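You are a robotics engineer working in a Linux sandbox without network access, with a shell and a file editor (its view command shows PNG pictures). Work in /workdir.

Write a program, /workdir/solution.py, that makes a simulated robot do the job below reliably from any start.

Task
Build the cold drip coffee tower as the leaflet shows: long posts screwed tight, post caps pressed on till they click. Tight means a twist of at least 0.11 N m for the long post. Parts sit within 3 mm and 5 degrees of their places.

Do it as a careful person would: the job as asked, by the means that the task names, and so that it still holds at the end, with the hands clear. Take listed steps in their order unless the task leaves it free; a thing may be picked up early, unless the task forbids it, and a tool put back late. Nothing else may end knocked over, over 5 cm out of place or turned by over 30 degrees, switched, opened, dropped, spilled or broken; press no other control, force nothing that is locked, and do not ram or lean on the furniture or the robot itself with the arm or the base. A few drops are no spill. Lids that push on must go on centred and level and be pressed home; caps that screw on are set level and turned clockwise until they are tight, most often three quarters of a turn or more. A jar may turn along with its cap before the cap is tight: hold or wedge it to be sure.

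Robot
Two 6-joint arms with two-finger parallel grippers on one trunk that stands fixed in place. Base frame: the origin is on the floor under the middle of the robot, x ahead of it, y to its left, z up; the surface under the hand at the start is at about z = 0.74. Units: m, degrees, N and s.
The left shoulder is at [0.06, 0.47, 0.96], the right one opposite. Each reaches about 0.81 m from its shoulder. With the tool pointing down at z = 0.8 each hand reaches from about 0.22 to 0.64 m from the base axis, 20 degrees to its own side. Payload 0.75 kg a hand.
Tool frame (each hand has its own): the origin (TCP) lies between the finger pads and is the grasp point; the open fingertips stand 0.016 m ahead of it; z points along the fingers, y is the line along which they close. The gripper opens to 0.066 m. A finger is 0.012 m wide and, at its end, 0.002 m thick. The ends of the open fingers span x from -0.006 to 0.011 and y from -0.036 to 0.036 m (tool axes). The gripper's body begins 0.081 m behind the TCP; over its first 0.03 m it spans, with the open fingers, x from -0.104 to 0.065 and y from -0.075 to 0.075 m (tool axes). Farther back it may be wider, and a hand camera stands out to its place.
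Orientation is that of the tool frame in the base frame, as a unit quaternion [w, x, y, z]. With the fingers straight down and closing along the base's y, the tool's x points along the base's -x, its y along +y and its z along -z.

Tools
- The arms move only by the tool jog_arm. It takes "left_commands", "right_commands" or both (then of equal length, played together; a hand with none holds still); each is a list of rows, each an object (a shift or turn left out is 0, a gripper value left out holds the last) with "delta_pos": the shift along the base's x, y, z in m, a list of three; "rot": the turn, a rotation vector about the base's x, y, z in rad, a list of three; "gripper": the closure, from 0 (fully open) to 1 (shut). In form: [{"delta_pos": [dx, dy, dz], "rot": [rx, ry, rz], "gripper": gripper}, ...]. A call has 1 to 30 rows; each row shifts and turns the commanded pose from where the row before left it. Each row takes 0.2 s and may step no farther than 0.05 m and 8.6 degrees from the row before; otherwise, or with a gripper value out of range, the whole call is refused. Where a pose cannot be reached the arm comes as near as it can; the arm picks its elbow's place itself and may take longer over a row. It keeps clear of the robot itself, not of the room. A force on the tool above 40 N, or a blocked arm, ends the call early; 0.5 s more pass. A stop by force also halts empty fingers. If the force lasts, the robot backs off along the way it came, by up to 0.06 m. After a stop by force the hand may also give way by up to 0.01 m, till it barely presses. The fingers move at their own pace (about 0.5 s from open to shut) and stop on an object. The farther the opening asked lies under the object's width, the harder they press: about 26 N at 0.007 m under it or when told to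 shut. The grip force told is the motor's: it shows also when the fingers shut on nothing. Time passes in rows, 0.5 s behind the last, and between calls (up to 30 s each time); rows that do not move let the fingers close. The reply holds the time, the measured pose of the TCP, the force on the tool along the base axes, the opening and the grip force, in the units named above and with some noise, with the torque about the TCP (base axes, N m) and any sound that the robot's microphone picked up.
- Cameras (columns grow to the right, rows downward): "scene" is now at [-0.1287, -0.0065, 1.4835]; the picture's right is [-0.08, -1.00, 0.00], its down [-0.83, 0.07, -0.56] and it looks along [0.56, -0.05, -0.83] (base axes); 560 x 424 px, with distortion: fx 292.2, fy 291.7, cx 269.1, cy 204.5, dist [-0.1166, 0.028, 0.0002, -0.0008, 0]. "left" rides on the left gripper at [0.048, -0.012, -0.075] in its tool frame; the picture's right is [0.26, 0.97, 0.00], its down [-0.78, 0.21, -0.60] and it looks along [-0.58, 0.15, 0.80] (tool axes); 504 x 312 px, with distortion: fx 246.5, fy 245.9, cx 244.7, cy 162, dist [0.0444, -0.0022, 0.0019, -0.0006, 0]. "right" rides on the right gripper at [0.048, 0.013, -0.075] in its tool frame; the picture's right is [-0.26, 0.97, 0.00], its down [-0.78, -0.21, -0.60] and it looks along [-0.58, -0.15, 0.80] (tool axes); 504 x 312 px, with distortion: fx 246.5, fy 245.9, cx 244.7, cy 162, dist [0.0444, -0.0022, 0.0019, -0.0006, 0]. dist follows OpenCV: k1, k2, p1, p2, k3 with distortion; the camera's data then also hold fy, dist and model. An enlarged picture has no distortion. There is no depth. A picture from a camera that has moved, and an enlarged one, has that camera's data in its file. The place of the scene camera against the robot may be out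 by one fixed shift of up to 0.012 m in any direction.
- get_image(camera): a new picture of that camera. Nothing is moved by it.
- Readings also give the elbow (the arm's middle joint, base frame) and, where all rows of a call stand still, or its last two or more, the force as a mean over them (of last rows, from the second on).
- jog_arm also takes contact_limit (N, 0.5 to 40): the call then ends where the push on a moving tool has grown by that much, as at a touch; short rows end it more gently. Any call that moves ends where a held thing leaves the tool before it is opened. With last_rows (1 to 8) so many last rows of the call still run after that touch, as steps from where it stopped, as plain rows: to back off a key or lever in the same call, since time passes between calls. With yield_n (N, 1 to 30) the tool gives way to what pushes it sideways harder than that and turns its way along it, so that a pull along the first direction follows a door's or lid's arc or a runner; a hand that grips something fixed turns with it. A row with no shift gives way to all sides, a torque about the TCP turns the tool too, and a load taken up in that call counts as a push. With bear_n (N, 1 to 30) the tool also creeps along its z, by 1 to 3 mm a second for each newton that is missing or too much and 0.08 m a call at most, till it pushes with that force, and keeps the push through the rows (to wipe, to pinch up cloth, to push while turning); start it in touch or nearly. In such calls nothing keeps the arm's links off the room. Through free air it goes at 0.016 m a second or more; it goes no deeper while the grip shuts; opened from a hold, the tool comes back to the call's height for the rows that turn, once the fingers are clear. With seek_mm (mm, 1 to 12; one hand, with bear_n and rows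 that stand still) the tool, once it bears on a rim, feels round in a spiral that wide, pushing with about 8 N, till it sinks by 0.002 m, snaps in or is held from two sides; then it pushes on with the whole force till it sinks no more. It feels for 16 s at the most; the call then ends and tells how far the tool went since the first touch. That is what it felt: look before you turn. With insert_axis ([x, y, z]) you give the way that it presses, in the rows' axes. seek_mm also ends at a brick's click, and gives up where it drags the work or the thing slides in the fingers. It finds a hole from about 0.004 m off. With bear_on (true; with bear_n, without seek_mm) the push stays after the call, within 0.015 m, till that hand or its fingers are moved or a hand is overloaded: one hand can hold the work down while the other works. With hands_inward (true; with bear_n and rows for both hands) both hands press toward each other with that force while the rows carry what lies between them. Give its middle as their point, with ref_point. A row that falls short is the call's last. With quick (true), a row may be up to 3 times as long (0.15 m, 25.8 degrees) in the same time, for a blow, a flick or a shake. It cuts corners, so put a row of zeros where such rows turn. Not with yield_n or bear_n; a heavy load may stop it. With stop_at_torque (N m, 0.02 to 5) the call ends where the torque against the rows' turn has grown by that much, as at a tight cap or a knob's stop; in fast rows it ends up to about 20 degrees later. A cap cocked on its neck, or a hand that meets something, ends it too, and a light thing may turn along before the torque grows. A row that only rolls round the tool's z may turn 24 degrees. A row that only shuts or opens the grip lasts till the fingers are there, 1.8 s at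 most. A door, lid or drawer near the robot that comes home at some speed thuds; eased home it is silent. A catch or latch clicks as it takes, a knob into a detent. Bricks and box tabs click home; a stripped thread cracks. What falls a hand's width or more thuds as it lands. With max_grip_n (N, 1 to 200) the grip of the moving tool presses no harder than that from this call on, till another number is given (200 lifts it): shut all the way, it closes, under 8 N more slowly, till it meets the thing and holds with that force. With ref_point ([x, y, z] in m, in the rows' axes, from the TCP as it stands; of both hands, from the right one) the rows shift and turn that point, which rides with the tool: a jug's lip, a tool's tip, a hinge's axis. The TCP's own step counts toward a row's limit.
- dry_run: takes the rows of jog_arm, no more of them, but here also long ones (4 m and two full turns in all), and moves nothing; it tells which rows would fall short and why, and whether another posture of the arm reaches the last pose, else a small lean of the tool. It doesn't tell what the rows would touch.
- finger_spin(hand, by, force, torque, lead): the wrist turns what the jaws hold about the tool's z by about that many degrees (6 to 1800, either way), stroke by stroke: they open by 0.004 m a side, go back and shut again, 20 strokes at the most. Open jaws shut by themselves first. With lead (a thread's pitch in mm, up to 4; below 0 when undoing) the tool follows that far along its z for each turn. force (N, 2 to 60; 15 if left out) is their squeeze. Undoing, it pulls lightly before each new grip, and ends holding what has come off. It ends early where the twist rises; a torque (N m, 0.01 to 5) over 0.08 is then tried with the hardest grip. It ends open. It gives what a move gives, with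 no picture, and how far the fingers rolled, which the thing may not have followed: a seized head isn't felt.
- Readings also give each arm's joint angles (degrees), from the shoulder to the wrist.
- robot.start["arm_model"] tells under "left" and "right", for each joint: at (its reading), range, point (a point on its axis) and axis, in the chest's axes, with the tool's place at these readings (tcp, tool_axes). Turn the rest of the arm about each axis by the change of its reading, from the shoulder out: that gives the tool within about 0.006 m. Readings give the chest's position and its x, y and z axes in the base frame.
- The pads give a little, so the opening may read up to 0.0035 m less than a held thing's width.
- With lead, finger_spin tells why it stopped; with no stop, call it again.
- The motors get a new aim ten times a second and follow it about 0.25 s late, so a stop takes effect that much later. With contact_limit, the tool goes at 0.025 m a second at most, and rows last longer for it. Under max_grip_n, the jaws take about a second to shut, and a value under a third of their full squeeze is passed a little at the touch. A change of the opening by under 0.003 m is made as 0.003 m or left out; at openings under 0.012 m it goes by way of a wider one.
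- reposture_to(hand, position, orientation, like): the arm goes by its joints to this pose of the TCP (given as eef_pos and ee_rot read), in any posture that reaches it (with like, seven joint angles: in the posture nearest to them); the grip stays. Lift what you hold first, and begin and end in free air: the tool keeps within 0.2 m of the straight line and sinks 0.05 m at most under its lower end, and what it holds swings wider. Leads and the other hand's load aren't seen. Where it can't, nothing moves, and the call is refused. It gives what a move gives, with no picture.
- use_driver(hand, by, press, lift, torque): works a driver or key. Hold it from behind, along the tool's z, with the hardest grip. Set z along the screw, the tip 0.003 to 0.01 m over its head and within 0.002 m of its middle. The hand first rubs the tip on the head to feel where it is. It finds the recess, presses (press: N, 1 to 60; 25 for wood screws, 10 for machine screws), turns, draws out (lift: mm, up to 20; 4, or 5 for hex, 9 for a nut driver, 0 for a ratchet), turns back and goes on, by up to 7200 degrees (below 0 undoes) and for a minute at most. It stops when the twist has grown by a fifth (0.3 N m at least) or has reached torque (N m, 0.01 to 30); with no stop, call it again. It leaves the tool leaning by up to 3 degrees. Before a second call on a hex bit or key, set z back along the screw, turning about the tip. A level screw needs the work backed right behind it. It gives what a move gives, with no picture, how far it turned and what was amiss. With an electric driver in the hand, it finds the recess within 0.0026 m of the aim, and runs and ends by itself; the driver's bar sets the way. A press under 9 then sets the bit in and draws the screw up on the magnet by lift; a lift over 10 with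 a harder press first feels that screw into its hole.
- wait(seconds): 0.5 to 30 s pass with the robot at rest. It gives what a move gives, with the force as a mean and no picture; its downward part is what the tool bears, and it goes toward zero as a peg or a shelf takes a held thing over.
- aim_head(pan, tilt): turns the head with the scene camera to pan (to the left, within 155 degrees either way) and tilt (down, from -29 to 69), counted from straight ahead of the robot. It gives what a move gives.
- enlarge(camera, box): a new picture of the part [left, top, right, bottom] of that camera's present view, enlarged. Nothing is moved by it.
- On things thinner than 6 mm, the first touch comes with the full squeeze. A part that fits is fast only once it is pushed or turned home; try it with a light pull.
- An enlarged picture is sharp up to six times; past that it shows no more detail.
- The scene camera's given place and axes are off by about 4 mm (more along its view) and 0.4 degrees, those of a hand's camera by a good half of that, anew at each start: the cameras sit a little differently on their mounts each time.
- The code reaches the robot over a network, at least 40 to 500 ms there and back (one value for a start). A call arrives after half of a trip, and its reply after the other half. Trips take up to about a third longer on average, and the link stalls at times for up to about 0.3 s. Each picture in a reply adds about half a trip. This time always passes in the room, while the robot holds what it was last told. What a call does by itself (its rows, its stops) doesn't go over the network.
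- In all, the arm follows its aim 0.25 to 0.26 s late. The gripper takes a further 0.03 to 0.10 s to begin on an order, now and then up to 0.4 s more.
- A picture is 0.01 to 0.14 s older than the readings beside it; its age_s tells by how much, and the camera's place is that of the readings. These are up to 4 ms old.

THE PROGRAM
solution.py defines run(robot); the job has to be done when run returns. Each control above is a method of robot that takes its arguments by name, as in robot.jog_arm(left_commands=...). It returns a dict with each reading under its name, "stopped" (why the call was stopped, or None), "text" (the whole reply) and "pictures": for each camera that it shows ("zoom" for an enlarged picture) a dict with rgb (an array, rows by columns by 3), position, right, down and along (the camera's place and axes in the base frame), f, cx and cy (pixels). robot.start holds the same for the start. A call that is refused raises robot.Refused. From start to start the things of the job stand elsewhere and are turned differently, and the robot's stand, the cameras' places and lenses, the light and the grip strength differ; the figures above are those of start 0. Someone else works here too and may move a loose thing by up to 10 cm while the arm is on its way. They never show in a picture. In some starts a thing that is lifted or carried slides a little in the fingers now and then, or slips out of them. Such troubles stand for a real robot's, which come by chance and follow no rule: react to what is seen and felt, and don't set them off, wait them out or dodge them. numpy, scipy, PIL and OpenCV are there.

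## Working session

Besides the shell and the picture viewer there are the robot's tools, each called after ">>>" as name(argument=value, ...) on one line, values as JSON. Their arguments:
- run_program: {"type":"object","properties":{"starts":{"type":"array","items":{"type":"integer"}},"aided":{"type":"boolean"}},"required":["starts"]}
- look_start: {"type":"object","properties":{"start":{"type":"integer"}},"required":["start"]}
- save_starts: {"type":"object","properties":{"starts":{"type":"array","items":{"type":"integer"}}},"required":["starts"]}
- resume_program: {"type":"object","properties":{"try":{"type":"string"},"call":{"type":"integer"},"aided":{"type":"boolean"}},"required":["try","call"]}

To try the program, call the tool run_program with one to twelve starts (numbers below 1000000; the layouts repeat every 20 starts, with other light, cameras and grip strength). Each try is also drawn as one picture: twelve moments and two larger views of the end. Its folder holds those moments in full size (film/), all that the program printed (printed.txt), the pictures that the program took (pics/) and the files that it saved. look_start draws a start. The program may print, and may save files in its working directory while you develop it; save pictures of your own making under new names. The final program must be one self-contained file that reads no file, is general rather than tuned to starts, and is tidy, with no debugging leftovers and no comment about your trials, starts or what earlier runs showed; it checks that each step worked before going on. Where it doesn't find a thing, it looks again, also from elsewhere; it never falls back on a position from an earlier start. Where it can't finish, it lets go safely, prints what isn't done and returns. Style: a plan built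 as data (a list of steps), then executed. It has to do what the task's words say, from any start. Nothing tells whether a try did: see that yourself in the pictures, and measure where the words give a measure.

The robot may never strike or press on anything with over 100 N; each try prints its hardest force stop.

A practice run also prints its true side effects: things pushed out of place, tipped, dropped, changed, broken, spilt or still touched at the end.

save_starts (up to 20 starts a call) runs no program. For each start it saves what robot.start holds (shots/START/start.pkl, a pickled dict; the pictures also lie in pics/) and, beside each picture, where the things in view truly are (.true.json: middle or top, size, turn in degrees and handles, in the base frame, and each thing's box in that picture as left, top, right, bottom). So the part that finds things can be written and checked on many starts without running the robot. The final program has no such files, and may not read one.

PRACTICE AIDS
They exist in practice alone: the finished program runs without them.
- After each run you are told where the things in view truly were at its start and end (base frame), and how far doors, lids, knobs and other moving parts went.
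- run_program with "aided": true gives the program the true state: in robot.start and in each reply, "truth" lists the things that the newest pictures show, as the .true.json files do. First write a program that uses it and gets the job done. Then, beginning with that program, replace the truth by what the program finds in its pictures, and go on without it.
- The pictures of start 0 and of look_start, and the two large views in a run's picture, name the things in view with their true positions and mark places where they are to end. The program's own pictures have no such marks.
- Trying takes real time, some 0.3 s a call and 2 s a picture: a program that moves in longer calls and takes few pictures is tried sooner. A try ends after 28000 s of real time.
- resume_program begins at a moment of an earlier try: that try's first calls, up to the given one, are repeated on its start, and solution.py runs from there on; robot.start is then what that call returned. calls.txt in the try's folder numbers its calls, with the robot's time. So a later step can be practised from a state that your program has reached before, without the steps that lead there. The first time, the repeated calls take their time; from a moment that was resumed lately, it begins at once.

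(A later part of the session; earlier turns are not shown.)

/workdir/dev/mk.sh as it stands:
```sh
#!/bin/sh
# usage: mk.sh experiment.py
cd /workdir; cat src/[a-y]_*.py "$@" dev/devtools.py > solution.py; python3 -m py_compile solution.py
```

```bash
cd /workdir; cat src/h_skills.py
```

```text
# ---------------------------------------------------------------- skills

TIGHT = 0.125
GENTLE_PUSH = 3.0


def nearest_arm(point):
    return min(SIDES, key=lambda side: norm(point - SHOULDER[side]))


def aim_camera(rig, side, point, lean, roll):
    """Brings the hand to where its camera sees the point above the fingertips. False if there is no room."""
    heading = np.arctan2(*(point - SHOULDER[side])[1::-1])
    tool = tool_at(np.zeros(3), heading, lean * DEG) @ about(2, roll * DEG)
    tool = shifted(tool, point - apply(tool @ rig.mount[side], np.array([0, -0.1, 0.24])))
    if strain(side, tool) > 6 or Obstacles(rig.world).room_for(tool[None], hand_points(FULL_OPENING))[0] < 0.025:
        return False
    rig.park(OTHER[side])
    rig.travel(side, tool)
    return True


def calibrate(rig, side, base):
    """Looks at the parts from several sides, which shows the errors of the arm and of its camera."""
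    world = rig.world
    large = [part for part in world.parts if part.shape.tint and part.shape.size > 0.035]
    large.sort(key=lambda part: norm(world.where(part)[:3, 3] - world.where(base)[:3, 3]))
    for lean, roll in ((10, 0), (30, 0), (15, 70), (30, 160), (15, -70), (-10, 0)):
        for part in large:
            if aim_camera(rig, side, apply(world.where(part), part.shape.middle), lean, roll):
                rig.sees(side, part, border=45)
                break


def sweep(rig, lost, hints):
    """Looks for lost parts with the hands' cameras, all over the mat and around it."""
    world = rig.world
    mat = world.where(world.of_kind("mat")[0])
    for point in apply(mat, np.array([[x, y, 0.008] for x in (0, 0.2, -0.2, 0.42, -0.42) for y in (0.12, -0.07)])):
        side = nearest_arm(point)
        for views in (((30, 160), (30, -160), (40, 90), (40, -90)), ((20, 80), (20, -80), (10, 0))):
            if all(part.found for part in lost):
                return
            if any(aim_camera(rig, side, point, *view) for view in views):
                picture = rig.take(side, rig.plain_pixels(side, point[None])[0], 1.45)
                observe(world, picture, [part for part in world.parts if part.shape.tint])
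                for attitude, part in product(ATTITUDES, lost):
                    if not part.found:
                        find(world, picture, part, apply(mat, MAT_AREA), attitude, hints(part))
                trace("look", rig, picture, lost)
                break


def holds(rig, side, part):
    return -5 < rig.world.gap[side] / MM - part.shape.grip[1] < 2.5


def close_on(rig, side, part):
    rig.set_fingers(side, 0)
    if not holds(rig, side, part):
        raise Setback(f"the fingers did not close on the {part.kind}")


def reach_for(rig, side, part, grasp):
    """Brings the open fingers round the part, checking on the way that it is still there."""
    world = rig.world
    planned, back = world.where(part), stand_off(part.shape)

    def tool(distance):
        return world.where(part) @ grasp @ pose(-UP * distance)

    def check(seen):
        if not seen or norm((world.where(part) - planned)[:3, 3]) > 0.018:
            raise Setback(f"the {part.kind} is not where it was")

    rig.park(OTHER[side])
    rig.travel(side, tool(back))
    rig.set_fingers(side, opening_for(part.shape))
    check(rig.sees(side, part))
    rig.slide(side, tool(back - 10 * MM))
    rig.slide(side, tool(7 * MM))
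    check(rig.sees(side, part) is not False)
    rig.slide(side, tool(0), step=2 * MM)


def pick_up(rig, side, part, grasp):
    world = rig.world
    reach_for(rig, side, part, grasp)
    rig.home_in(side, world.where(part) @ grasp, sideways=0.8 * MM, upright=1.2 * MM, tries=2)
    close_on(rig, side, part)
    world.hand_over(part, side)
    world.loosen(part, grip_spread(part, (1, 0.3, 1), (0.3, 1, 0.3)))
    rig.sees(side, part)
    hand = world.where(side)
    rig.slide(side, shifted(hand, UP * 14 * MM), step=3 * MM)
    rig.slide(side, shifted(hand, UP * LIFT))
    check_hold(rig, side, part)


def check_hold(rig, side, part, supports=()):
    """Makes sure that the part is still in the hand, and finds how it sits there."""
    if not holds(rig, side, part):
        raise Setback(f"the {part.kind} has slipped out")
    if not rig.sees(side, part, supports):
        rig.world.loosen(part, grip_spread(part, (2.5, 10, 2.5), (4, 1, 6)))
        if not rig.sees(side, part, supports):
            raise Setback(f"the {part.kind} does not show in the hand")


def wiggle(rig, side, tool, radius):
    """Pushes the held part gently down and feels around a tool pose in a spiral, by the waist and the wrist."""
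    q = rig.angles(side, tool)
    moves = levers(side, q, rig.world.held_by(side).local[:3, 3])
    q = q + moves @ (-UP * GENTLE_PUSH) / STIFFNESS
    path = []
    for k in range(1, 25):
        offset = radius * min(0.25 + k / 20, 1) * np.array([np.cos(k * np.pi / 4), np.sin(k * np.pi / 4)])
        path.append(q.copy())
        path[-1][[0, 4]] += np.linalg.lstsq(moves[[0, 4], :2].T, offset, rcond=0.2)[0]
    rig.follow(side, path + [q], free=False)


def fits_seat(where, seat):
    """Whether a part at this pose sits in the seat as closely as the task asks."""
    off = inverse(seat) @ where
    return norm(off[:2, 3]) < 3 * MM and abs(off[2, 3]) < 3 * MM and tilt(off) < 5 * DEG


def lower_into(rig, side, part, seat, depth, supports):
    """Lowers the held part into its seat. seat() is its pose there, depth how far it goes in."""
    world = rig.world

    def tool(height):
        return shifted(seat(), UP * height) @ inverse(part.local)

    def height():
        return (world.where(part) - seat())[2, 3]

    def sinks_to(stage):
        rig.slide(side, tool(stage), step=2 * MM, free=False)
        trace("stage", round(stage / MM), to_twist(inverse(seat()) @ world.where(part)) / U)
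        enough = min(stage + 8 * MM, depth - 3 * MM) if stage > 0 else 1.8 * MM
        for radius in (2.5 * MM, 4.5 * MM):
            if height() > enough:
                wiggle(rig, side, tool(height()), radius)
                trace("wiggled", to_twist(inverse(seat()) @ world.where(part)) / U)
                enough = depth - 3 * MM if stage > 0 else 2.5 * MM
        return height() < enough

    rig.travel(side, tool(depth + 20 * MM))
    check_hold(rig, side, part, supports)
    for _ in range(3):
        rig.slide(side, tool(depth + 9 * MM), step=3 * MM)
        check_hold(rig, side, part, supports)
        for above in (6, 3):
            rig.slide(side, tool(depth + above * MM), step=2 * MM)
        rig.home_in(side, tool(depth + 2.5 * MM), part.local[:3, 3], upright=2.5 * MM, tries=3)
        trace("aligned", to_twist(inverse(seat()) @ world.where(part)) / U)
        down = all(map(sinks_to, [depth - sunk for sunk in (8 * MM, 20 * MM, 40 * MM) if sunk < depth] + [-5 * MM]))
        world.jostle()
        if down:
            relax(rig, side)
            rig.sees(side, part, supports)
            trace("down", to_twist(inverse(seat()) @ world.where(part)) / U)
            if fits_seat(world.where(part), seat()):
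                return
        rig.slide(side, shifted(world.where(side), UP * (depth + 6 * MM - height())), step=3 * MM)
    raise Setback(f"the {part.kind} does not go into its place")


def set_down(rig, side, part, where):
    """Puts the held part on the mat and takes the hand away."""
    world = rig.world

    def tool(height):
        return shifted(where, UP * height) @ inverse(part.local)

    rig.travel(side, tool(LIFT))
    rig.sees(side, part)
    rig.slide(side, tool(8 * MM), step=5 * MM)
    rig.slide(side, tool(-3 * MM), step=2 * MM, free=False)
    if (world.where(part) - where)[2, 3] > 3 * MM:
        raise Setback(f"the {part.kind} does not come down on the mat")
    let_go(rig, side, part, world.table)
    world.tie(part, None, where, level_spread(part.shape, where, (0.5, 0.5, 90), (90, 90, 0.7)))
    rig.sees(side, part)


def relax(rig, side):
    """Takes the push off the arm, all but a trace, so that it stays where it is when the fingers open."""
    q = joints_for(side, rig.world.reading[side])
    rig.ways[side] = np.clip(-3 * levers(side, q, np.zeros(3))[:, 2], -0.3, 0.3)
    rig.send(side, [rig.command(side, q)])


def release(rig, side, part):
    relax(rig, side)
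    rig.set_fingers(side, opening_for(part.shape))
    rig.rest_aim(side)


def back_off(rig, side, distance):
    rig.slide(side, forward(side, within_reach(side, rig.world.where(side) @ pose(-UP * distance)))[0])


def let_go(rig, side, part, carrier):
    """Leaves the held part on its new carrier and draws the hand back."""
    relax(rig, side)
    rig.world.hand_over(part, carrier)
    rig.world.loosen(part, level_spread(part.shape, rig.world.where(part), 1.5, (1.2, 1.2, 2.2)))
    release(rig, side, part)
    back_off(rig, side, stand_off(part.shape))


def grasp_among(world, side, part, shape, where, leans):
    """The best grasp, in the part's frame, on a piece of it that has this shape and pose."""
    obstacles = Obstacles(world, [part])
    cost, tool = min((best_stance(obstacles, side, shape, where, grasp_pose(shape, lean), 0) for lean in leans),
                     key=lambda stance: stance[0])
    if cost == np.inf:
        raise Setback(f"the {part.kind} cannot be reached")
    return inverse(world.where(part)) @ tool


def drag(rig, side, base, handle, grasp, shift):
    """Draws the base along the mat by a stud or a post."""
    world = rig.world
    reach_for(rig, side, handle, grasp)
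    rig.home_in(side, world.where(handle) @ grasp, sideways=0.8 * MM, upright=1.2 * MM, tries=2)
    close_on(rig, side, handle)
    start, way, moved = world.where(side), shift / norm(shift), np.zeros(3)
    world.loosen(base, level_spread(base.shape, base.local, (0, 0, 6), (10, 10, 0)))
    for ahead in np.arange(8 * MM, norm(shift) + 35 * MM, 8 * MM):
        if moved @ way > norm(shift) - 3 * MM or ahead - moved @ way > 35 * MM:
            break
        rig.slide(side, shifted(start, way * ahead), step=2 * MM, free=False)
        base.local = shifted(base.local, -moved)
        moved = (world.where(side) - start)[:3, 3] * [1, 1, 0]
        base.local = shifted(base.local, moved)
        trace("drag", ahead / MM, moved / MM, rig.reply[side + "_wrist_force"], world.gap[side])
    release(rig, side, handle)
    back_off(rig, side, stand_off(handle.shape))


def screw_in(rig, post, base):
    """Turns the post with the wrist, stroke by stroke, until its thread holds more than the torque asked for."""
    world = rig.world
    side = nearest_arm(world.where(post)[:3, 3])
    grasp = grasp_among(world, side, post, post.shape, world.where(post), LEANS[:4])
    reach_for(rig, side, post, grasp)

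    def upright():
        on_axis = pose(apply(world.where(post), UP * 0.062)) @ about(1, np.pi)
        return on_axis @ about(2, rotation_vector(inverse(on_axis) @ world.where(side))[2])

    def mean_twist(step):
        felt = []
        for _ in range(5):
            rig.roll(side, joints_for(side, rig.aim[side])[5] + step, 8 * DEG)
            felt.append(rig.twist_felt(side))
        trace("felt", np.round(felt, 2))
        return np.mean(felt[1:])

    rig.slide(side, upright())
    first_roll, friction, tight = world.joints[side][5], None, False
    for _ in range(8):
        rig.roll(side, -166 * DEG, 23 * DEG)
        friction = mean_twist(1.2 * DEG) if friction is None else friction
        if not rig.sees(side, post, [base]):
            raise Setback("the post is out of sight")
        trace("stroke", to_twist(inverse(upright()) @ world.where(side)) / U, to_twist(post.local)[3:] / MM, norm((world.where(post)[:3, 3] - SHOULDER[side])[:2]))
        rig.home_in(side, upright(), sideways=0.6 * MM, upright=3 * MM, tries=3)
        close_on(rig, side, post)
        rig.push(side, -UP * GENTLE_PUSH)
        if rig.roll(side, 135 * DEG, 11 * DEG, stop_at_torque=0.1):
            rig.push(side, -UP * GENTLE_PUSH)
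            tight = mean_twist(6 * DEG) - friction > TIGHT
        release(rig, side, post)
        world.loosen(post, spread((0.3, 0.3, 0), (0.2, 0.2, 1)))
        if tight:
            break
    rig.roll(side, first_roll, 23 * DEG)
    rig.slide(side, world.where(post) @ grasp)
    back_off(rig, side, stand_off(post.shape))
    rig.sees(side, post, [base])
    if not tight:
        raise Setback("the post does not get tight")


def press_on(rig, part, base, forces):
    """Presses on the top of a part with shut fingers, harder and harder, and stops at a click."""
    world = rig.world
    obstacles, points = Obstacles(world, [part]), hand_points(0)

    def tip(lean):
        return np.array([6 * MM * np.sign(lean), 0, 16 * MM])

    def tool(heading, lean, height):
        return tool_at(apply(world.where(part), UP * (part.shape.height * MM + height)), heading, lean) @ pose(-tip(lean))

    options = []
    for side, heading, lean in product(SIDES, HEADINGS, LEANS[:6]):
        tools = np.array([tool(heading, lean, height) for height in (0, 0.03)])
        cost = strain(side, tools).mean() + (lean / (20 * DEG)) ** 2
        if cost < np.inf and obstacles.room_for(tools, points).min() > 8 * MM:
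            options.append((cost, side, heading, lean))
    if not options:
        raise Setback(f"the {part.kind} cannot be reached for pressing")
    _, side, heading, lean = min(options)
    rig.park(OTHER[side])
    rig.travel(side, tool(heading, lean, 0.03))
    if rig.sees(side, part, [base]) is False:
        raise Setback(f"the {part.kind} is not where it was")
    rig.set_fingers(side, 0)
    for height in (0.012, 0.005):
        rig.slide(side, tool(heading, lean, height), step=3 * MM)
    rig.home_in(side, tool(heading, lean, 0.003), tip(lean), sideways=0.8 * MM, upright=2.5 * MM, tries=3)
    clicks = rig.clicks
    rig.slide(side, tool(heading, lean, -0.002), step=2 * MM, free=False)
    way, steering = tool(heading, lean / 2, 0)[:3, 2], np.zeros(3)
    for force in forces:
        stopped = rig.push(side, way * force + steering, tip(lean), rows=3)
        off = apply(world.where(side), tip(lean)) - apply(tool(heading, lean, 0), tip(lean))
        steering = np.clip(steering - 0.8 * off * [1, 1, 0] / MM, -5, 5)
        trace("press", force, round(lean / DEG), (apply(world.where(side), tip(lean)) - apply(world.where(part), UP * part.shape.height * MM)) / MM, rig.reply[side + "_wrist_force"], truth_of(rig, part))
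        if stopped or rig.clicks > clicks or norm(off[:2]) > 4 * MM:
            break
    rig.push(side, np.zeros(3), tip(lean), rows=4)
    rig.slide(side, shifted(world.where(side), UP * 0.03), step=5 * MM)
    rig.set_fingers(side, opening_for(part.shape))
    world.loosen(part, spread(1, (0.5, 0.5, 3)))
    world.jostle()
    rig.sees(side, part, [base, part.carrier])
```

```bash
cd /workdir; cat src/j_plan.py
```

```text
# ---------------------------------------------------------------- the job

UPRIGHT_REACH = 0.578
ATTEMPTS = 6
ELBOW_ROOM = Shape(5, rings=[(0, 70, 5)], tubes=[(0, 0, 70, 0, 5)])


@dataclass(frozen=True)
class Seat:
    """The place of a part of this kind on the named parts of the tower.

    In millimetres from the foot of what carries it: entry is the height of its foot as it begins to go in,
    rest the height at which it comes to rest, home the height once it is made fast, x its place along the base.
    """
    kind: str
    onto: tuple
    entry: float
    rest: float
    home: float = None
    x: float = 0

    def pose(self, poses, height):
        mouths = [apply(poses[name], np.array([self.x, 0, self.entry]) * MM) for name in self.onto]
        along = mouths[0] - mouths[-1] if len(mouths) > 1 else poses["base"][:3, 0]
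        return pose(np.mean(mouths, axis=0) - UP * (self.entry - height) * MM, UP * np.arctan2(along[1], along[0]))


SEATS = {
    "first long post": Seat("long post", ("base",), 34, 25.5, home=22, x=POST_X),
    "second long post": Seat("long post", ("base",), 34, 25.5, home=22, x=-POST_X),
    "carafe": Seat("carafe", ("base",), 22, 17),
    "lower shelf": Seat("shelf", ("first long post", "second long post"), 117, 90),
    "filter cup": Seat("filter cup", ("lower shelf",), 12, -8),
    "stem filter": Seat("stem filter", ("filter cup",), 56, 4.5),
    "first short post": Seat("short post", ("first long post",), 117, 102),
    "second short post": Seat("short post", ("second long post",), 117, 102),
    "upper shelf": Seat("shelf", ("first short post", "second short post"), 92, 70),
    "first cap": Seat("cap", ("first short post",), 92, 84, home=82),
    "second cap": Seat("cap", ("second short post",), 92, 84, home=82),
    "water cup": Seat("water cup", ("upper shelf",), 12, -8),
    "lid": Seat("lid", ("water cup",), 72, 65),
}


class Job:
    """How far the tower has got, and the means to keep track of the parts and to get out of trouble."""

    def __init__(self, robot):
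        self.rig = Rig(robot)
        self.world = self.rig.world
        self.boards = [self.world.add("mat"), self.world.add("leaflet")]
        self.base = self.world.add("base")
        self.kit = [self.world.add(seat.kind) for seat in SEATS.values()]
        self.tower, self.done, self.shunned, self.clicks_before = {"base": self.base}, [], [], {}
        self.calibrated = self.fresh = False

    def loose(self, kind=None):
        return [part for part in self.kit if part.known and part not in self.tower.values() and kind in (None, part.kind)]

    def poses(self):
        """The pose of each part of the finished tower."""
        poses = {"base": self.world.where(self.base)}
        for name, seat in SEATS.items():
            poses[name] = self.world.where(self.tower[name]) if name in self.tower else seat.pose(poses, seat.rest)
        return poses

    def open_seats(self, part):
        """The poses in the tower into which a lost part may have dropped."""
        poses = self.poses()
        return [poses[name] for name, seat in SEATS.items() if seat.kind == part.kind and name not in self.tower
                and all(support in self.tower for support in seat.onto)]

    def survey(self, needed=None):
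        """Brings the places of all parts up to date, unless nothing has been touched since the last time."""
        if not self.fresh:
            self.look_over()
            if self.empty_hands():
                self.look_over()
        if not self.base.found:
            raise Setback("the base is not in sight")
        lost = [part for part in self.kit if not part.found]
        if not self.calibrated:
            for side in SIDES:
                calibrate(self.rig, side, self.base)
            sweep(self.rig, lost, self.open_seats)
            for post in self.loose("long post") + self.loose("short post"):
                self.world.restart(self.world.add("peg"), self.world.where(post), spread(0, 0))
            self.calibrated = True
        if needed and not self.loose(needed):
            sweep(self.rig, [part for part in lost if part.kind == needed][:1], self.open_seats)
            if not self.loose(needed):
                raise Setback(f"no {needed} is in sight")
        self.fresh = True

    def look_over(self):
        """Checks every part in a picture from the head, and searches it for those that are not where they were."""
        rig, world = self.rig, self.world
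        for side in SIDES:
            rig.park(side)
        world.loosen(world.table, spread(0, (0.4, 0.4, 0)))
        if not all(board.found for board in self.boards):
            plain = rig.take("scene")
            for board in self.boards:
                if not board.found:
                    find_board(world, plain, board)
        if not self.boards[0].found:
            raise Setback("the mat is not in sight")
        area = apply(world.where(self.boards[0]), MAT_AREA)
        picture = rig.overview(area)
        fit = observe(world, picture, [board for board in self.boards if board.found]).get(self.boards[1])
        if fit and fit.support < 0.3:
            find_board(world, rig.take("scene"), self.boards[1])
        parts = sorted([self.base] + self.kit, key=lambda part: -part.shape.size)
        for part in parts:
            fit = observe(world, picture, [part]).get(part) if part.known else None
            if fit and not fit.good and part.carrier is world.table:
                trace("DOUBT", part.kind, fit.support, fit.count)
                part.found = find(world, picture, part, area) or not fit.bad
            elif not part.found:
                find(world, picture, part, area, hints=self.open_seats(part))
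        for name in reversed(list(self.tower)[1:]):
            self.check_place(picture, name)
        for attitude, part in product(ATTITUDES, parts):
            if not part.found:
                find(world, picture, part, area, attitude, self.open_seats(part))
        trace("look", rig, picture, [])
        trace("SURVEY", self)

    def check_place(self, picture, name):
        """Strikes a part from the tower, with the steps that put it there, if the picture shows that it is gone."""
        world, part = self.world, self.tower[name]
        for slack in (0, spread(3, 2.5)):
            world.loosen(part, slack)
            fit = observe(world, picture, [part]).get(part)
            if fit is None or not fit.bad:
                return
            trace("DOUBT", name, fit.support, fit.count)
        if not any(name in SEATS[other].onto for other in list(self.tower)[1:]):
            del self.tower[name]
            self.done = [step for step in self.done if step.name != name]
            part.found = False

    def in_the_way(self, shape, where, margin=4 * MM):
        """The loose parts that a thing of this shape would meet at this pose or on its way down to it."""
        def gap(part, rise):
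            points = apply(shifted(self.world.where(part), -UP * rise), part.shape.skin())
            return shape.distance(apply(inverse(where), points)).min()

        return [part for part in self.loose() if any(gap(part, rise) < margin for rise in (0, 0.015, 0.03))]

    def future(self, part):
        """The last seat for a part of this kind, and the (shape, pose) of what is yet to be built before it."""
        poses, names = self.poses(), [name for name in SEATS if name not in self.tower]
        last = max(k for k, name in enumerate(names) if SEATS[name].kind == part.kind)
        return names[last], [(SHAPES[SEATS[name].kind], poses[name]) for name in names[:last]]

    def leg_for(self, part, name, later=None, ignored=()):
        rise = (SEATS[name].entry - SEATS[name].rest + 20) * MM
        return plan_leg(self.world, part, self.poses()[name], rise, self.shunned, later, ignored)

    def leg_aside(self, part, keep_clear=()):
        name, later = self.future(part)
        return self.leg_for(part, name, later + list(keep_clear))

    def boxed_in(self, part):
        """Whether the tower will stand in the hand's way by the time that this part is needed."""
        where, obstacles = above_floor(self.world, part), Obstacles(self.world, self.loose(), self.future(part)[1])
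        return (norm((where - self.world.where(self.base))[:2, 3]) < 0.2 and tilt(where) < 0.3 and
                not any(best_stance(obstacles, side, part.shape, where, grasp, LIFT)[0] < 7
                        for side, grasp in grips_for(part.shape) if grasp[2, 2] < -0.7))

    def next_leg(self, name):
        """The next carry towards filling this seat. It may first have to put another part aside."""
        kind, goal = SEATS[name].kind, self.poses()[name]
        blocking = self.in_the_way(SHAPES[kind], goal)
        wanted = [part for part in blocking if part.kind == kind] or self.loose(kind)
        for part in self.loose():
            if part.kind != kind and (part in blocking or self.boxed_in(part)) and (leg := self.leg_aside(part)):
                return leg
        legs = list(filter(None, [self.leg_for(part, name) for part in wanted]))
        if legs:
            return min(legs, key=lambda leg: leg.cost)
        for ideal in filter(None, (self.leg_for(part, name, ignored=self.loose()) for part in wanted)):
            ends = [self.world.where(ideal.part)] + [ideal.end] * int(ideal.relay)
            needed = [(ideal.part.shape, end) for end in ends] + [(ELBOW_ROOM, pose(end[:3, 3])) for end in ends]
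            for margin, space in product((4 * MM, 14 * MM), needed):
                for part in self.in_the_way(*space, margin):
                    if part is not ideal.part and (leg := self.leg_aside(part, needed)):
                        return leg
        raise Setback(f"there is no way to carry the {kind}")

    def take_up(self, leg):
        """Picks up the part for this carry, and sets it down again if the carry ends on the mat."""
        trace("LEG", self, leg)
        self.fresh = False
        self.shunned.append(leg)
        pick_up(self.rig, leg.side, leg.part, leg.grasp)
        trace("picked", to_twist(inverse(leg.part.local) @ inverse(leg.grasp)) / U, self.world.gap[leg.side], truth_of(self.rig, leg.part))
        if leg.relay:
            set_down(self.rig, leg.side, leg.part, leg.end)
            self.shunned.pop()

    def seated(self, name, part, height):
        """If the part sits in this seat as closely as the task asks, it is entered in the tower."""
        seat, world = SEATS[name], self.world
        wanted, support = seat.pose(self.poses(), height), self.tower[seat.onto[0]]
        off = inverse(wanted) @ world.where(part)
        turn = np.arctan2(off[1, 0], off[0, 0])
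        askew = part.shape.slab and abs(np.sin(turn)) > 0.07
        trace("SEATED?", name, off[:3, 3] / MM, round(tilt(off) / DEG, 1), truth_of(self.rig, part))
        if askew or not fits_seat(world.where(part), wanted):
            return False
        world.hand_over(part, support)
        world.tie(part, support, inverse(world.where(support)) @ wanted @ about(2, turn),
                  spread((0.7, 0.7, 90), (0.5, 0.5, 1.5)))
        self.tower[name] = part
        return True

    def empty_hands(self):
        """Puts down what the hands hold, and tells whether they held anything."""
        held = list(filter(None, map(self.world.held_by, SIDES)))
        for part in held:
            leg = self.leg_aside(part)
            if leg is None:
                raise Setback(f"there is no room to put the {part.kind} down")
            self.shunned.append(leg)
            set_down(self.rig, leg.side, part, leg.end)
            self.shunned.pop()
        return bool(held)

    def recover(self):
        """After a setback: lets go of what is not carried, and draws the hands back from where they were."""
        rig, world = self.rig, self.world
        self.fresh = False
        for side in SIDES:
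            relax(rig, side)
            part = world.held_by(side)
            if part and not holds(rig, side, part):
                world.hand_over(part, world.table)
                part.found, part = False, None
            if part is None:
                rig.set_fingers(side, min(max(world.gap[side] + 14 * MM, 0.03), FULL_OPENING))
            hand = world.where(side)
            if Obstacles(world).room_for(hand[None], hand_points(world.gap[side]))[0] < 0.035:
                with suppress(Setback):
                    away = UP * LIFT if part else -hand[:3, 2] * 0.07
                    rig.slide(side, forward(side, within_reach(side, shifted(hand, away)))[0], step=5 * MM)


def bring_near(job, name, limit=UPRIGHT_REACH + 10 * MM):
    """Draws the base along until a hand that points straight down can reach the place of this long post."""
    world = job.world
    for _ in range(6):
        job.survey()
        stud = world.where(job.base) @ pose(np.array([SEATS[name].x, 0, SEATS[name].home]) * MM)
        side = nearest_arm(stud[:3, 3])
        way = (SHOULDER[side] - stud[:3, 3]) * [1, 1, 0]
        if norm(way) < limit:
            return
        shift = way * (1 - UPRIGHT_REACH / norm(way))
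        swept = [(job.base.shape, shifted(world.where(job.base), shift * share)) for share in (0.5, 1, 1.3)]
        blocking = dict.fromkeys(part for thing in swept for part in job.in_the_way(*thing, margin=12 * MM))
        if leg := next(filter(None, (job.leg_aside(part, swept) for part in blocking)), None):
            job.take_up(leg)
            continue
        handle = job.tower.get(name, job.base)
        piece = (SHAPES["peg"], stud) if handle is job.base else (handle.shape, shifted(stud, -UP * 0.035))
        job.fresh = False
        drag(job.rig, side, job.base, handle, grasp_among(world, side, handle, *piece, LEANS[2:5]), shift)
    raise Setback("the base does not come within reach")


def put_on(job, name):
    """Fetches a part and lowers it into its seat."""
    rig, seat = job.rig, SEATS[name]
    for _ in range(7):
        job.survey(seat.kind)
        if any(support not in job.tower for support in seat.onto):
            raise Setback("the tower has lost a part")
        if any(job.seated(name, part, seat.rest) for part in job.loose(seat.kind)):
            return
        leg = job.next_leg(name)
        turn = inverse(job.poses()[name]) @ leg.end
        job.clicks_before[name] = rig.clicks
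        job.take_up(leg)
        if not leg.relay:
            break
    else:
        raise Setback(f"the {seat.kind} does not get to where it can be used")
    part, supports = leg.part, [job.base] + [job.tower[support] for support in seat.onto if support != "base"]
    lower_into(rig, leg.side, part, lambda: job.poses()[name] @ turn, (seat.entry - seat.rest) * MM, supports)
    let_go(rig, leg.side, part, supports[-1])
    if rig.sees(leg.side, part, supports) is False or not job.seated(name, part, seat.rest):
        job.world.hand_over(part, job.world.table)
        raise Setback(f"the {seat.kind} does not sit in its place")


def screw_tight(job, name):
    post = job.tower[name]
    place = job.world.where(post)[:3, 3]
    if norm((place - SHOULDER[nearest_arm(place)])[:2]) > UPRIGHT_REACH + 19 * MM:
        bring_near(job, name)
    job.fresh = False
    screw_in(job.rig, post, job.base)
    if not job.seated(name, post, SEATS[name].home):
        raise Setback("the post is stiff, but not down on the base")


def press_home(job, name):
    cap = job.tower[name]
    job.fresh = False
    if job.rig.clicks == job.clicks_before.setdefault(name, job.rig.clicks):
        press_on(job.rig, cap, job.base, range(4, 28, 2))
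    if job.rig.clicks == job.clicks_before[name] or not job.seated(name, cap, SEATS[name].home):
        raise Setback("the cap has not clicked home")


def inspect(job, _):
    """With the hands clear, checks that every part is still in its place."""
    job.fresh = False
    job.survey()
    if len(job.tower) <= len(SEATS):
        raise Setback("the tower has lost a part")


class Step(NamedTuple):
    action: Callable
    name: str

    def __str__(self):
        return f"{self.action.__name__.replace('_', ' ')}: {self.name}"


PLAN = [
    Step(bring_near, "first long post"),
    Step(put_on, "first long post"),
    Step(screw_tight, "first long post"),
    Step(bring_near, "second long post"),
    Step(put_on, "second long post"),
    Step(screw_tight, "second long post"),
    Step(put_on, "carafe"),
    Step(put_on, "lower shelf"),
    Step(put_on, "filter cup"),
    Step(put_on, "stem filter"),
    Step(put_on, "first short post"),
    Step(put_on, "second short post"),
    Step(put_on, "upper shelf"),
    Step(put_on, "first cap"),
    Step(press_home, "first cap"),
    Step(put_on, "second cap"),
    Step(press_home, "second cap"),
    Step(put_on, "water cup"),
    Step(put_on, "lid"),
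    Step(inspect, "tower"),
]


def run(robot):
    job, setbacks = Job(robot), Counter()
    while to_do := [step for step in PLAN if step not in job.done]:
        step = to_do[0]
        trace("STEP", job, step)
        try:
            if setbacks[step]:
                job.survey()
            if step == next(step for step in PLAN if step not in job.done):
                step.action(job, step.name)
                job.done.append(step)
        except (Setback, robot.Refused) as setback:
            print(f"{step}: {setback}")
            trace("SETBACK", step, setback)
            setbacks[step] += 1
            job.recover()
            if setbacks[step] == ATTEMPTS:
                break
    for wind_up in (job.empty_hands, *[partial(job.rig.park, side) for side in SIDES]):
        with suppress(Setback):
            wind_up()
    print("Not done: " + "; ".join(map(str, to_do)) if to_do else "The tower is built.")
```

```bash
cd /workdir; sh dev/mk.sh dev/x0.py; rm -rf src_bak_018; cp -r src src_bak_018; cat dev/devtools.py | head -120
```

```text
# ======== dev only
import pickle, time, threading, os, sys, traceback, types
np.set_printoptions(precision=2,suppress=True,linewidth=220)
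KIND={'drip tower base':'base','small carafe':'carafe','tower shelf':'shelf','wooden lid':'lid','post cap':'cap','grey drying mat':'mat','coffee tower leaflet':'leaflet'}
U=np.repeat([DEG,MM],3)
_L=[]; _REC=[]; _OFF=[0]
os.makedirs('ov',exist_ok=True); os.makedirs('ck',exist_ok=True)
_LOG=open('log.txt','w',buffering=1)
def _n(): return len(_CALLS)+_OFF[0]
def log(*a): print('[%d %.0f]'%(_n(),_T[0]),*a,file=_LOG)
_CALLS=[]; _T=[0]
class _P(pickle.Pickler):
    def persistent_id(s,o):
        if isinstance(o,Spy): return 'robot'
        if isinstance(o,(type,types.FunctionType)) and _G.get(o.__name__) is o: return o.__name__
class _Q(pickle.Unpickler):
    def persistent_load(s,n): return s.robot if n=='robot' else _G[n]
def trace(what,*a):
    if what=='fit': _L.append(a[1:])
    elif what in('tint','board'): pass
    elif what=='look':
        rig,pic,subj=a; w=rig.world
        im=np.clip(pic.rgb,0,255).astype(np.uint8); big=im.shape[1]>600
        if big: cv2.imwrite('ov/%03d_raw.png'%_n(),im[:,:,::-1])
        last=list({id(x[0]):x for x in _L if x[0].found}.values()) if big or len(_L)>20 else list(_L)
        for part,fit,bl,mv in last:
            for x,y in visible_outline(pic,part.shape,fit.where,bl).pixels: cv2.circle(im,(int(x*16),int(y*16)),10,(0,255,0) if fit.good else (255,0,0),-1,cv2.LINE_AA,4)
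        cv2.imwrite('ov/%03d.jpg'%_n(),im[:,:,::-1],[cv2.IMWRITE_JPEG_QUALITY,85])
        log('look',pic.camera,int(pic.focal),' '.join('%s%s%s:%.2f/%d/%.1f'%('MOVED ' if mv else '' if f.good else '!','*' if p in subj else '',p.kind.replace(' ','')[:6],f.support,f.count,f.surprise) for p,f,bl,mv in last))
        _REC.append(dict(call=_n(),camera=pic.camera,given=pic.given,focal=pic.focal,centre=pic.centre,joints=dict(w.joints),reading=dict(w.reading),gap=dict(w.gap),cam=w.camera(pic)[0],ways={h:rig.ways[h].copy() for h in SIDES},
            parts=[(p.kind,w.where(p),p.carrier if p.carrier in SIDES else None) for p in w.parts],fits=[(w.parts.index(p) if p in w.parts else -1,f.where,f.support,f.count,f.good) for p,f,bl,mv in last]))
        _L.clear()
    elif what=='follow':
        rig,side,path=a; r=rig.world.reading[side]; q=joints_for(side,r); want=forward(side,path[-1])[0]
        log('  move',side,len(path),'q',np.round(q/DEG).astype(int),'dq',(q-path[-1])/DEG,'dp',np.round((r-want)[:3,3]/MM,1),'w',''.join('-0+'[int(v)+1] for v in rig.ways[side]),'F',np.round(rig.reply[side+'_wrist_force']).astype(int),rig.reply['stopped'] or '')
    elif what=='SURVEY':
        job=a[0]; w=job.world
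        log('SURVEY lost',[p.kind for p in w.stock if not p.found],'tower',len(job.tower),' | '.join('%s %s'%(p.kind[:7],np.round(apply(w.where(p),p.shape.middle)/MM).astype(int))+(' t%d'%(tilt(w.where(p))/DEG) if tilt(w.where(p))>.06 else '') for p in [job.base]+job.kit if p.found and (p is job.base or p not in job.tower.values())))
    elif what=='LEG':
        job,leg=a; w=job.world; t=w.where(leg.part)@leg.grasp; e=leg.end@leg.grasp
        log('LEG',leg.part.kind,leg.side,'RELAY' if leg.relay else '','cost %.1f'%leg.cost,'grasp lean %.0f'%(np.arccos(np.clip(-leg.grasp[2,2],-1,1))/DEG),'from',np.round(w.where(leg.part)[:3,3]/MM),np.round(joints_for(leg.side,t)/DEG),'to',np.round(leg.end[:3,3]/MM),np.round(joints_for(leg.side,e)/DEG))
    elif what=='STEP':
        job,step=a; log('STEP',step,'cpu %.0f'%time.process_time())
        with open('ck/%d.pkl'%_n(),'wb') as f:
            reply=job.rig.reply; job.rig.reply={k:v for k,v in reply.items() if k!='pictures'}
            lenses=job.rig.lenses; job.rig.lenses={c:{k:v for k,v in d.items() if k!='rgb'} for c,d in lenses.items()}
            _P(f).dump(job); job.rig.reply=reply; job.rig.lenses=lenses
        if str(step)==_G.get('STOP_AT'): raise SystemExit
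    else: log(what,*a)
class Spy:
    def __init__(s,r): s._r=r; s.start=r.start; s.Refused=r.Refused; s.truth=r.start.get('truth')
    def __getattr__(s,n):
        f=getattr(s._r,n)
        def g(**k):
            r=f(**k); _T[0]=r.get('time_s',_T[0])
            if r.get('truth'): s.truth=r['truth']
            _CALLS.append((n,k,{a:b for a,b in r.items() if a!='pictures'}))
            if n not in('jog_arm','enlarge','get_image') or r.get('stopped') or 'heard' in r or len(k)>1 and n=='jog_arm': log('CALL',n,{a:b for a,b in k.items() if 'commands' not in a},' | '.join(l for l in r['text'].split('\n') if not l.startswith(('left_','right_','chest','head pan','time_s','truth'))))
            return r
        return g
def truth_of(rig,part):
    c=apply(rig.world.where(part),part.shape.middle)
    ts=[t for t in (rig.robot.truth or []) if KIND.get(t['name'],t['name'])==part.kind and 'centre' in t]
    if not ts: return None
    t=min(ts,key=lambda t:norm(c-t['centre'])); return '%s true %s tilt %s yaw %s est-true %s tilt %.1f'%(part.kind,t['centre'],t.get('tilt'),t.get('yaw'),np.round((c-t['centre'])/MM,1),tilt(rig.world.where(part))/DEG)
def calib(w):
    for h in SIDES: log(h,w.state[w.arm_error[h]]/DEG,'cam',w.state[w.camera_error[h]]/U,'+-',np.sqrt(np.diag(w.cov))[w.camera_error[h]]/U)
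    log('scene',w.state[w.camera_error['scene']]/U,'table',to_twist(w.table.local)/U)
_G=globals(); _run=run; _init=Job.__init__
if _G.get('CKPT'):
    def _resume(job,robot):
        import io,base64,zlib
        q=_Q(io.BytesIO(zlib.decompress(base64.b64decode(CKPT)))); q.robot=robot; job.__dict__.update(q.load().__dict__); _OFF[0]=CKCALL
        log('resumed; pose differences',[np.round((read_pose(robot.start,h)-job.world.reading[h])[:3,3]/MM,1) for h in SIDES] if 'left_eef_pos' in robot.start else list(robot.start))
    Job.__init__=_resume
def run(robot):
    def dump(): pickle.dump(dict(calls=_CALLS,rec=_REC,off=_OFF[0]),open('rec.pkl','wb'))
    def bark():
        print('WATCHDOG',flush=True)
        for f in sys._current_frames().values(): traceback.print_stack(f,file=sys.stdout)
        sys.stdout.flush(); dump(); os._exit(3)
    cv2.setNumThreads(1)
    t=threading.Timer(int(_G.get('DOG',6000)),bark); t.daemon=True; t.start(); t0=time.time()
    try: _run(Spy(robot))
    except SystemExit: pass
    except Exception: traceback.print_exc(file=_LOG); print(traceback.format_exc()[-600:])
    finally: t.cancel(); dump(); log('end real %.0f cpu %.0f'%(time.time()-t0,time.process_time()))
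```

>>> run_program(starts=[10,11,12,13,14])

```text
start 10: the program ran to its end; ended at 1216 s after 928 calls; force stops 0; side effects: none; picture: runs/018_start10/film.png
truly, at the start (base frame, m): drip tower base middle [0.52, -0.179, 0.765], turned -68.0 degrees; small carafe middle [0.35, 0.048, 0.781], turned -85.0 degrees; short post middle [0.565, -0.34, 0.794], turned -88.0 degrees; tower shelf middle [0.541, 0.19, 0.754], turned 104.0 degrees; short post middle [0.567, -0.4, 0.794], turned -88.0 degrees; tower shelf middle [0.531, -0.547, 0.753], turned -180.0 degrees; filter cup middle [0.492, 0.048, 0.776], turned -11.0 degrees; stem filter middle [0.337, -0.092, 0.779], turned -166.0 degrees; water cup middle [0.395, -0.38, 0.784], turned 42.0 degrees; wooden lid middle [0.502, -0.412, 0.762], turned -160.0 degrees; long post middle [0.551, 0.0, 0.806], turned -88.0 degrees; post cap middle [0.335, -0.248, 0.757], turned 121.0 degrees; long post middle [0.549, 0.06, 0.806], turned -88.0 degrees; post cap middle [0.389, -0.296, 0.757], turned 121.0 degrees; grey drying mat middle [0.463, -0.174, 0.749], turned -88.0 degrees; coffee tower leaflet middle [0.748, -0.172, 0.873], turned -87.0 degrees
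truly, at the end (base frame, m): drip tower base middle [0.507, -0.189, 0.765], turned -66.0 degrees; small carafe middle [0.506, -0.189, 0.798], turned -77.0 degrees; short post middle [0.478, -0.125, 0.918], turned -109.0 degrees; tower shelf middle [0.507, -0.189, 0.948], turned 114.0 degrees; short post middle [0.536, -0.253, 0.918], turned -108.0 degrees; tower shelf middle [0.507, -0.188, 0.866], turned -66.0 degrees; filter cup middle [0.507, -0.187, 0.88], turned -31.0 degrees; water cup middle [0.507, -0.188, 0.97], turned 36.0 degrees; wooden lid middle [0.508, -0.187, 1.013], turned -135.0 degrees; long post middle [0.536, -0.253, 0.829], turned 177.0 degrees; post cap middle [0.536, -0.253, 0.964], turned 86.0 degrees; long post middle [0.478, -0.125, 0.829], turned -121.0 degrees; post cap middle [0.478, -0.125, 0.964], turned 159.0 degrees
put on: second long post: the long post does not sit in its place
The tower is built.

start 11: the program ran to its end; ended at 1252 s after 910 calls; force stops 0; side effects: none; picture: runs/018_start11/film.png
truly, at the start (base frame, m): drip tower base middle [0.462, -0.054, 0.765], turned -90.0 degrees; small carafe middle [0.33, 0.067, 0.781], turned 21.0 degrees; short post middle [0.511, -0.225, 0.794], turned -90.0 degrees; tower shelf middle [0.454, 0.294, 0.754], turned 131.0 degrees; short post middle [0.511, -0.285, 0.794], turned -90.0 degrees; tower shelf middle [0.42, -0.417, 0.754], turned 9.0 degrees; filter cup middle [0.419, 0.159, 0.776], turned 14.0 degrees; stem filter middle [0.343, 0.16, 0.779], turned -148.0 degrees; water cup middle [0.306, -0.182, 0.784], turned -16.0 degrees; wooden lid middle [0.331, -0.333, 0.762], turned 173.0 degrees; long post middle [0.513, 0.115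, 0.806], turned -90.0 degrees; post cap middle [0.295, -0.062, 0.757], turned 44.0 degrees; long post middle [0.513, 0.175, 0.806], turned -90.0 degrees; post cap middle [0.378, -0.11, 0.757], turned -144.0 degrees; grey drying mat middle [0.417, -0.054, 0.749], turned -90.0 degrees; coffee tower leaflet middle [0.701, -0.031, 0.873], turned -89.0 degrees
truly, at the end (base frame, m): drip tower base middle [0.441, -0.04, 0.765], turned -86.0 degrees; small carafe middle [0.442, -0.039, 0.798], turned 4.0 degrees; short post middle [0.446, -0.11, 0.918], turned -79.0 degrees; tower shelf middle [0.442, -0.039, 0.948], turned -86.0 degrees; short post middle [0.437, 0.03, 0.918], turned -35.0 degrees; tower shelf middle [0.441, -0.039, 0.866], turned 94.0 degrees; filter cup middle [0.441, -0.038, 0.88], turned 141.0 degrees; stem filter middle [0.442, -0.038, 0.887], turned 37.0 degrees; water cup middle [0.441, -0.039, 0.97], turned 33.0 degrees; wooden lid middle [0.441, -0.04, 1.013], turned -93.0 degrees; long post middle [0.446, -0.11, 0.829], turned -145.0 degrees; post cap middle [0.446, -0.11, 0.964], turned 2.0 degrees; long post middle [0.437, 0.03, 0.829], turned -113.0 degrees; post cap middle [0.437, 0.03, 0.964], turned 118.0 degrees
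put on: filter cup: the filter cup is not where it was
The tower is built.

start 12: the program ran to its end; ended at 1010 s after 853 calls; force stops 0; side effects: none; picture: runs/018_start12/film.png
truly, at the start (base frame, m): drip tower base middle [0.459, -0.106, 0.765], turned -91.0 degrees; small carafe middle [0.372, 0.055, 0.781], turned 149.0 degrees; short post middle [0.507, -0.277, 0.794], turned -91.0 degrees; tower shelf middle [0.512, 0.248, 0.754], turned 167.0 degrees; short post middle [0.506, -0.337, 0.794], turned -91.0 degrees; tower shelf middle [0.511, -0.441, 0.754], turned -17.0 degrees; filter cup middle [0.327, 0.227, 0.776], turned -66.0 degrees; stem filter middle [0.299, 0.15, 0.779], turned -91.0 degrees; water cup middle [0.413, -0.264, 0.784], turned 120.0 degrees; wooden lid middle [0.3, -0.219, 0.762], turned -110.0 degrees; long post middle [0.511, 0.063, 0.806], turned -91.0 degrees; post cap middle [0.465, 0.162, 0.757], turned -122.0 degrees; long post middle [0.512, 0.123, 0.806], turned -91.0 degrees; post cap middle [0.576, -0.263, 0.751], turned -72.0 degrees; grey drying mat middle [0.414, -0.106, 0.749], turned -91.0 degrees; coffee tower leaflet middle [0.693, -0.084, 0.873], turned -93.0 degrees
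truly, at the end (base frame, m): drip tower base middle [0.443, -0.118, 0.765], turned -86.0 degrees; small carafe middle [0.443, -0.117, 0.798], turned 138.0 degrees; short post middle [0.448, -0.188, 0.918], turned -116.0 degrees; tower shelf middle [0.444, -0.119, 0.948], turned 94.0 degrees; short post middle [0.438, -0.048, 0.918], turned -72.0 degrees; tower shelf middle [0.443, -0.118, 0.866], turned 94.0 degrees; filter cup middle [0.442, -0.118, 0.88], turned 17.0 degrees; stem filter middle [0.441, -0.119, 0.887], turned 127.0 degrees; water cup middle [0.428, -0.311, 0.784], turned 123.0 degrees; wooden lid middle [0.3, -0.219, 0.762], turned -110.0 degrees; long post middle [0.448, -0.188, 0.829], turned 5.0 degrees; post cap middle [0.438, -0.048, 0.964], turned 166.0 degrees; long post middle [0.438, -0.048, 0.829], turned -108.0 degrees; post cap middle [0.576, -0.263, 0.751], turned -72.0 degrees
put on: second cap: there is no way to carry the cap
put on: second cap: there is no way to carry the cap
put on: second cap: there is no way to carry the cap
put on: second cap: there is no way to carry the cap
put on: second cap: there is no way to carry the cap
put on: second cap: there is no way to carry the cap
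Not done: put on: second cap; press home: second cap; put on: water cup; put on: lid; inspect: tower

start 13: the program ran to its end; ended at 1442 s after 955 calls; force stops 0; side effects: none; picture: runs/018_start13/film.png
truly, at the start (base frame, m): drip tower base middle [0.459, -0.155, 0.765], turned -88.0 degrees; small carafe middle [0.293, 0.018, 0.781], turned 23.0 degrees; short post middle [0.515, -0.323, 0.794], turned -88.0 degrees; tower shelf middle [0.387, 0.223, 0.753], turned 162.0 degrees; short post middle [0.518, -0.383, 0.794], turned -88.0 degrees; tower shelf middle [0.522, -0.5, 0.754], turned -106.0 degrees; filter cup middle [0.422, 0.045, 0.776], turned -145.0 degrees; stem filter middle [0.518, 0.151, 0.779], turned 96.0 degrees; water cup middle [0.388, -0.322, 0.784], turned 3.0 degrees; wooden lid middle [0.351, -0.101, 0.762], turned -23.0 degrees; long post middle [0.503, 0.016, 0.806], turned -88.0 degrees; post cap middle [0.296, -0.245, 0.757], turned 17.0 degrees; long post middle [0.5, 0.076, 0.806], turned -88.0 degrees; post cap middle [0.389, -0.387, 0.757], turned 107.0 degrees; grey drying mat middle [0.414, -0.157, 0.749], turned -88.0 degrees; coffee tower leaflet middle [0.699, -0.096, 0.873], turned -93.0 degrees
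truly, at the end (base frame, m): drip tower base middle [0.451, -0.159, 0.765], turned -90.0 degrees; small carafe middle [0.451, -0.159, 0.798], turned 6.0 degrees; short post middle [0.451, -0.229, 0.918], turned -53.0 degrees; tower shelf middle [0.451, -0.158, 0.948], turned 90.0 degrees; short post middle [0.452, -0.089, 0.918], turned -74.0 degrees; tower shelf middle [0.452, -0.159, 0.866], turned -90.0 degrees; filter cup middle [0.452, -0.159, 0.88], turned -115.0 degrees; stem filter middle [0.452, -0.159, 0.887], turned 23.0 degrees; water cup middle [0.45, -0.158, 0.97], turned 31.0 degrees; wooden lid middle [0.451, -0.158, 1.013], turned -23.0 degrees; long post middle [0.452, -0.089, 0.829], turned -103.0 degrees; post cap middle [0.451, -0.229, 0.964], turned -32.0 degrees; long post middle [0.451, -0.229, 0.829], turned 17.0 degrees; post cap middle [0.452, -0.089, 0.964], turned 80.0 degrees
put on: upper shelf: the shelf is not where it was
put on: upper shelf: the right arm was stopped: stopped in row 10 (right hand): the held thing left the tool; the commanded pose is now the measured one
The tower is built.

start 14: the program ran to its end; ended at 1023 s after 879 calls; force stops 0; side effects: none; picture: runs/018_start14/film.png
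truly, at the start (base frame, m): drip tower base middle [0.422, -0.142, 0.765], turned -91.0 degrees; small carafe middle [0.291, -0.063, 0.781], turned -1.0 degrees; short post middle [0.469, -0.313, 0.794], turned -91.0 degrees; tower shelf middle [0.394, 0.241, 0.752], turned 12.0 degrees; short post middle [0.468, -0.373, 0.794], turned -91.0 degrees; tower shelf middle [0.396, -0.519, 0.753], turned -162.0 degrees; filter cup middle [0.403, 0.033, 0.776], turned -108.0 degrees; stem filter middle [0.274, 0.051, 0.779], turned 50.0 degrees; water cup middle [0.375, -0.391, 0.784], turned -9.0 degrees; wooden lid middle [0.294, -0.388, 0.762], turned -31.0 degrees; long post middle [0.475, 0.027, 0.806], turned -91.0 degrees; post cap middle [0.279, -0.233, 0.757], turned -107.0 degrees; long post middle [0.477, 0.087, 0.806], turned -91.0 degrees; post cap middle [0.334, -0.25, 0.757], turned 144.0 degrees; grey drying mat middle [0.378, -0.141, 0.749], turned -91.0 degrees
truly, at the end (base frame, m): drip tower base middle [0.413, -0.15, 0.765], turned -90.0 degrees; small carafe middle [0.413, -0.149, 0.798], turned -16.0 degrees; short post middle [0.414, -0.22, 0.918], turned -48.0 degrees; tower shelf middle [0.414, -0.15, 0.948], turned -90.0 degrees; short post middle [0.413, -0.08, 0.918], turned -47.0 degrees; tower shelf middle [0.413, -0.15, 0.866], turned -90.0 degrees; filter cup middle [0.413, -0.15, 0.88], turned -64.0 degrees; stem filter middle [0.412, -0.15, 0.887], turned 35.0 degrees; water cup middle [0.415, -0.15, 0.97], turned 21.0 degrees; wooden lid middle [0.415, -0.149, 1.013], turned -1.0 degrees; long post middle [0.413, -0.08, 0.829], turned -106.0 degrees; post cap middle [0.413, -0.08, 0.964], turned -164.0 degrees; long post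 middle [0.413, -0.22, 0.829], turned 28.0 degrees; post cap middle [0.414, -0.22, 0.964], turned 172.0 degrees
The tower is built.
```

```bash
cd /workdir; grep -E "SURVEY|LEG|SETBACK|DOUBT" runs/018_start12/log.txt | cut -c1-330 | tail -22; ls runs/018_start12 runs/018_start12/pics | head -30
```

```text
[552 705] LEG short post right  cost 0.1 grasp lean 10 from [ 510. -336.  751.] [ 15.  30.  99.   4.  42. -17.] to [441. -47. 876.] [48. 39. 56.  0. 75. -1.]
[601 756] SURVEY lost [] tower 8 base [ 446 -117  768] | shelf [516 251 758] | short p [ 511 -275  798] | cap [469 164 761] | cap [ 583 -264  752] t107 | water c [ 432 -310  788] | lid [ 303 -218  764]
[601 756] LEG short post right  cost 0.0 grasp lean 0 from [ 511. -275.  752.] [ 23.  38.  83.  -0.  59. -37.] to [ 451. -187.  876.] [36. 27. 76.  0. 77.  2.]
[645 799] SURVEY lost [] tower 9 base [ 446 -116  768] | shelf [516 251 758] | cap [469 164 761] | cap [ 583 -264  752] t107 | water c [ 432 -309  788] | lid [ 303 -218  764]
[645 799] LEG shelf left RELAY cost 6.3 grasp lean 0 from [516. 251. 752.] [-26.  44.  78.   1.  57. -13.] to [333.  15. 751.] [-59.  49.  69.  -0.  62.  31.]
[682 841] SURVEY lost [] tower 9 base [ 446 -117  769] | shelf [331  17 757] | cap [469 164 761] | cap [ 583 -265  752] t110 | water c [ 432 -310  788] | lid [ 303 -218  765]
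[682 841] LEG shelf right  cost 0.1 grasp lean 0 from [331.  17. 751.] [ 61.  55.  58.  -0.  67. -29.] to [ 445. -117.  946.] [ 43.  36.  56.  -0.  89. -52.]
[732 893] SURVEY lost [] tower 10 base [ 446 -117  769] | cap [469 164 761] | cap [ 584 -265  752] t112 | water c [ 432 -310  788] | lid [ 303 -218  765]
[732 893] LEG cap left  cost 5.3 grasp lean 30 from [469. 164. 752.] [-47.  40.  94.  43.  40. -94.] to [440. -47. 960.] [-53.  40.  49.  -1.  60.   3.]
[797 970] SURVEY lost [] tower 11 base [ 446 -117  769] | cap [ 584 -266  751] t112 | water c [ 432 -310  788] | lid [ 303 -219  765]
[797 970] SETBACK put on: second cap there is no way to carry the cap
[809 978] SURVEY lost [] tower 11 base [ 446 -117  769] | cap [ 584 -265  751] t112 | water c [ 432 -310  788] | lid [ 303 -219  765]
[809 978] SETBACK put on: second cap there is no way to carry the cap
[821 986] SURVEY lost [] tower 11 base [ 446 -117  769] | cap [ 585 -267  750] t115 | water c [ 432 -310  788] | lid [ 303 -219  765]
[821 986] SETBACK put on: second cap there is no way to carry the cap
[831 992] DOUBT cap 0.82857144 35
[831 992] SURVEY lost [] tower 11 base [ 446 -117  769] | cap [ 585 -266  750] t115 | water c [ 432 -310  788] | lid [ 303 -219  765]
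[831 992] SETBACK put on: second cap there is no way to carry the cap
[841 998] SURVEY lost [] tower 11 base [ 446 -117  769] | cap [ 585 -266  750] t116 | water c [ 432 -310  788] | lid [ 303 -219  765]
[841 998] SETBACK put on: second cap there is no way to carry the cap
[851 1004] SURVEY lost [] tower 11 base [ 446 -117  769] | cap [ 586 -266  749] t117 | water c [ 432 -310  788] | lid [ 303 -219  765]
[851 1004] SETBACK put on: second cap there is no way to carry the cap
runs/018_start12:
calls.txt
ck
film
film.png
log.txt
ov
pics
printed.txt
rec.pkl
solution.py

runs/018_start12/pics:
000_left.json
000_left.png
000_right.json
000_right.png
000_scene.json
000_scene.png
002_zoom.json
002_zoom.png
006_zoom.json
006_zoom.png
007_zoom.json
007_zoom.png
008_zoom.json
008_zoom.png
009_zoom.json
009_zoom.png
010_zoom.json
```

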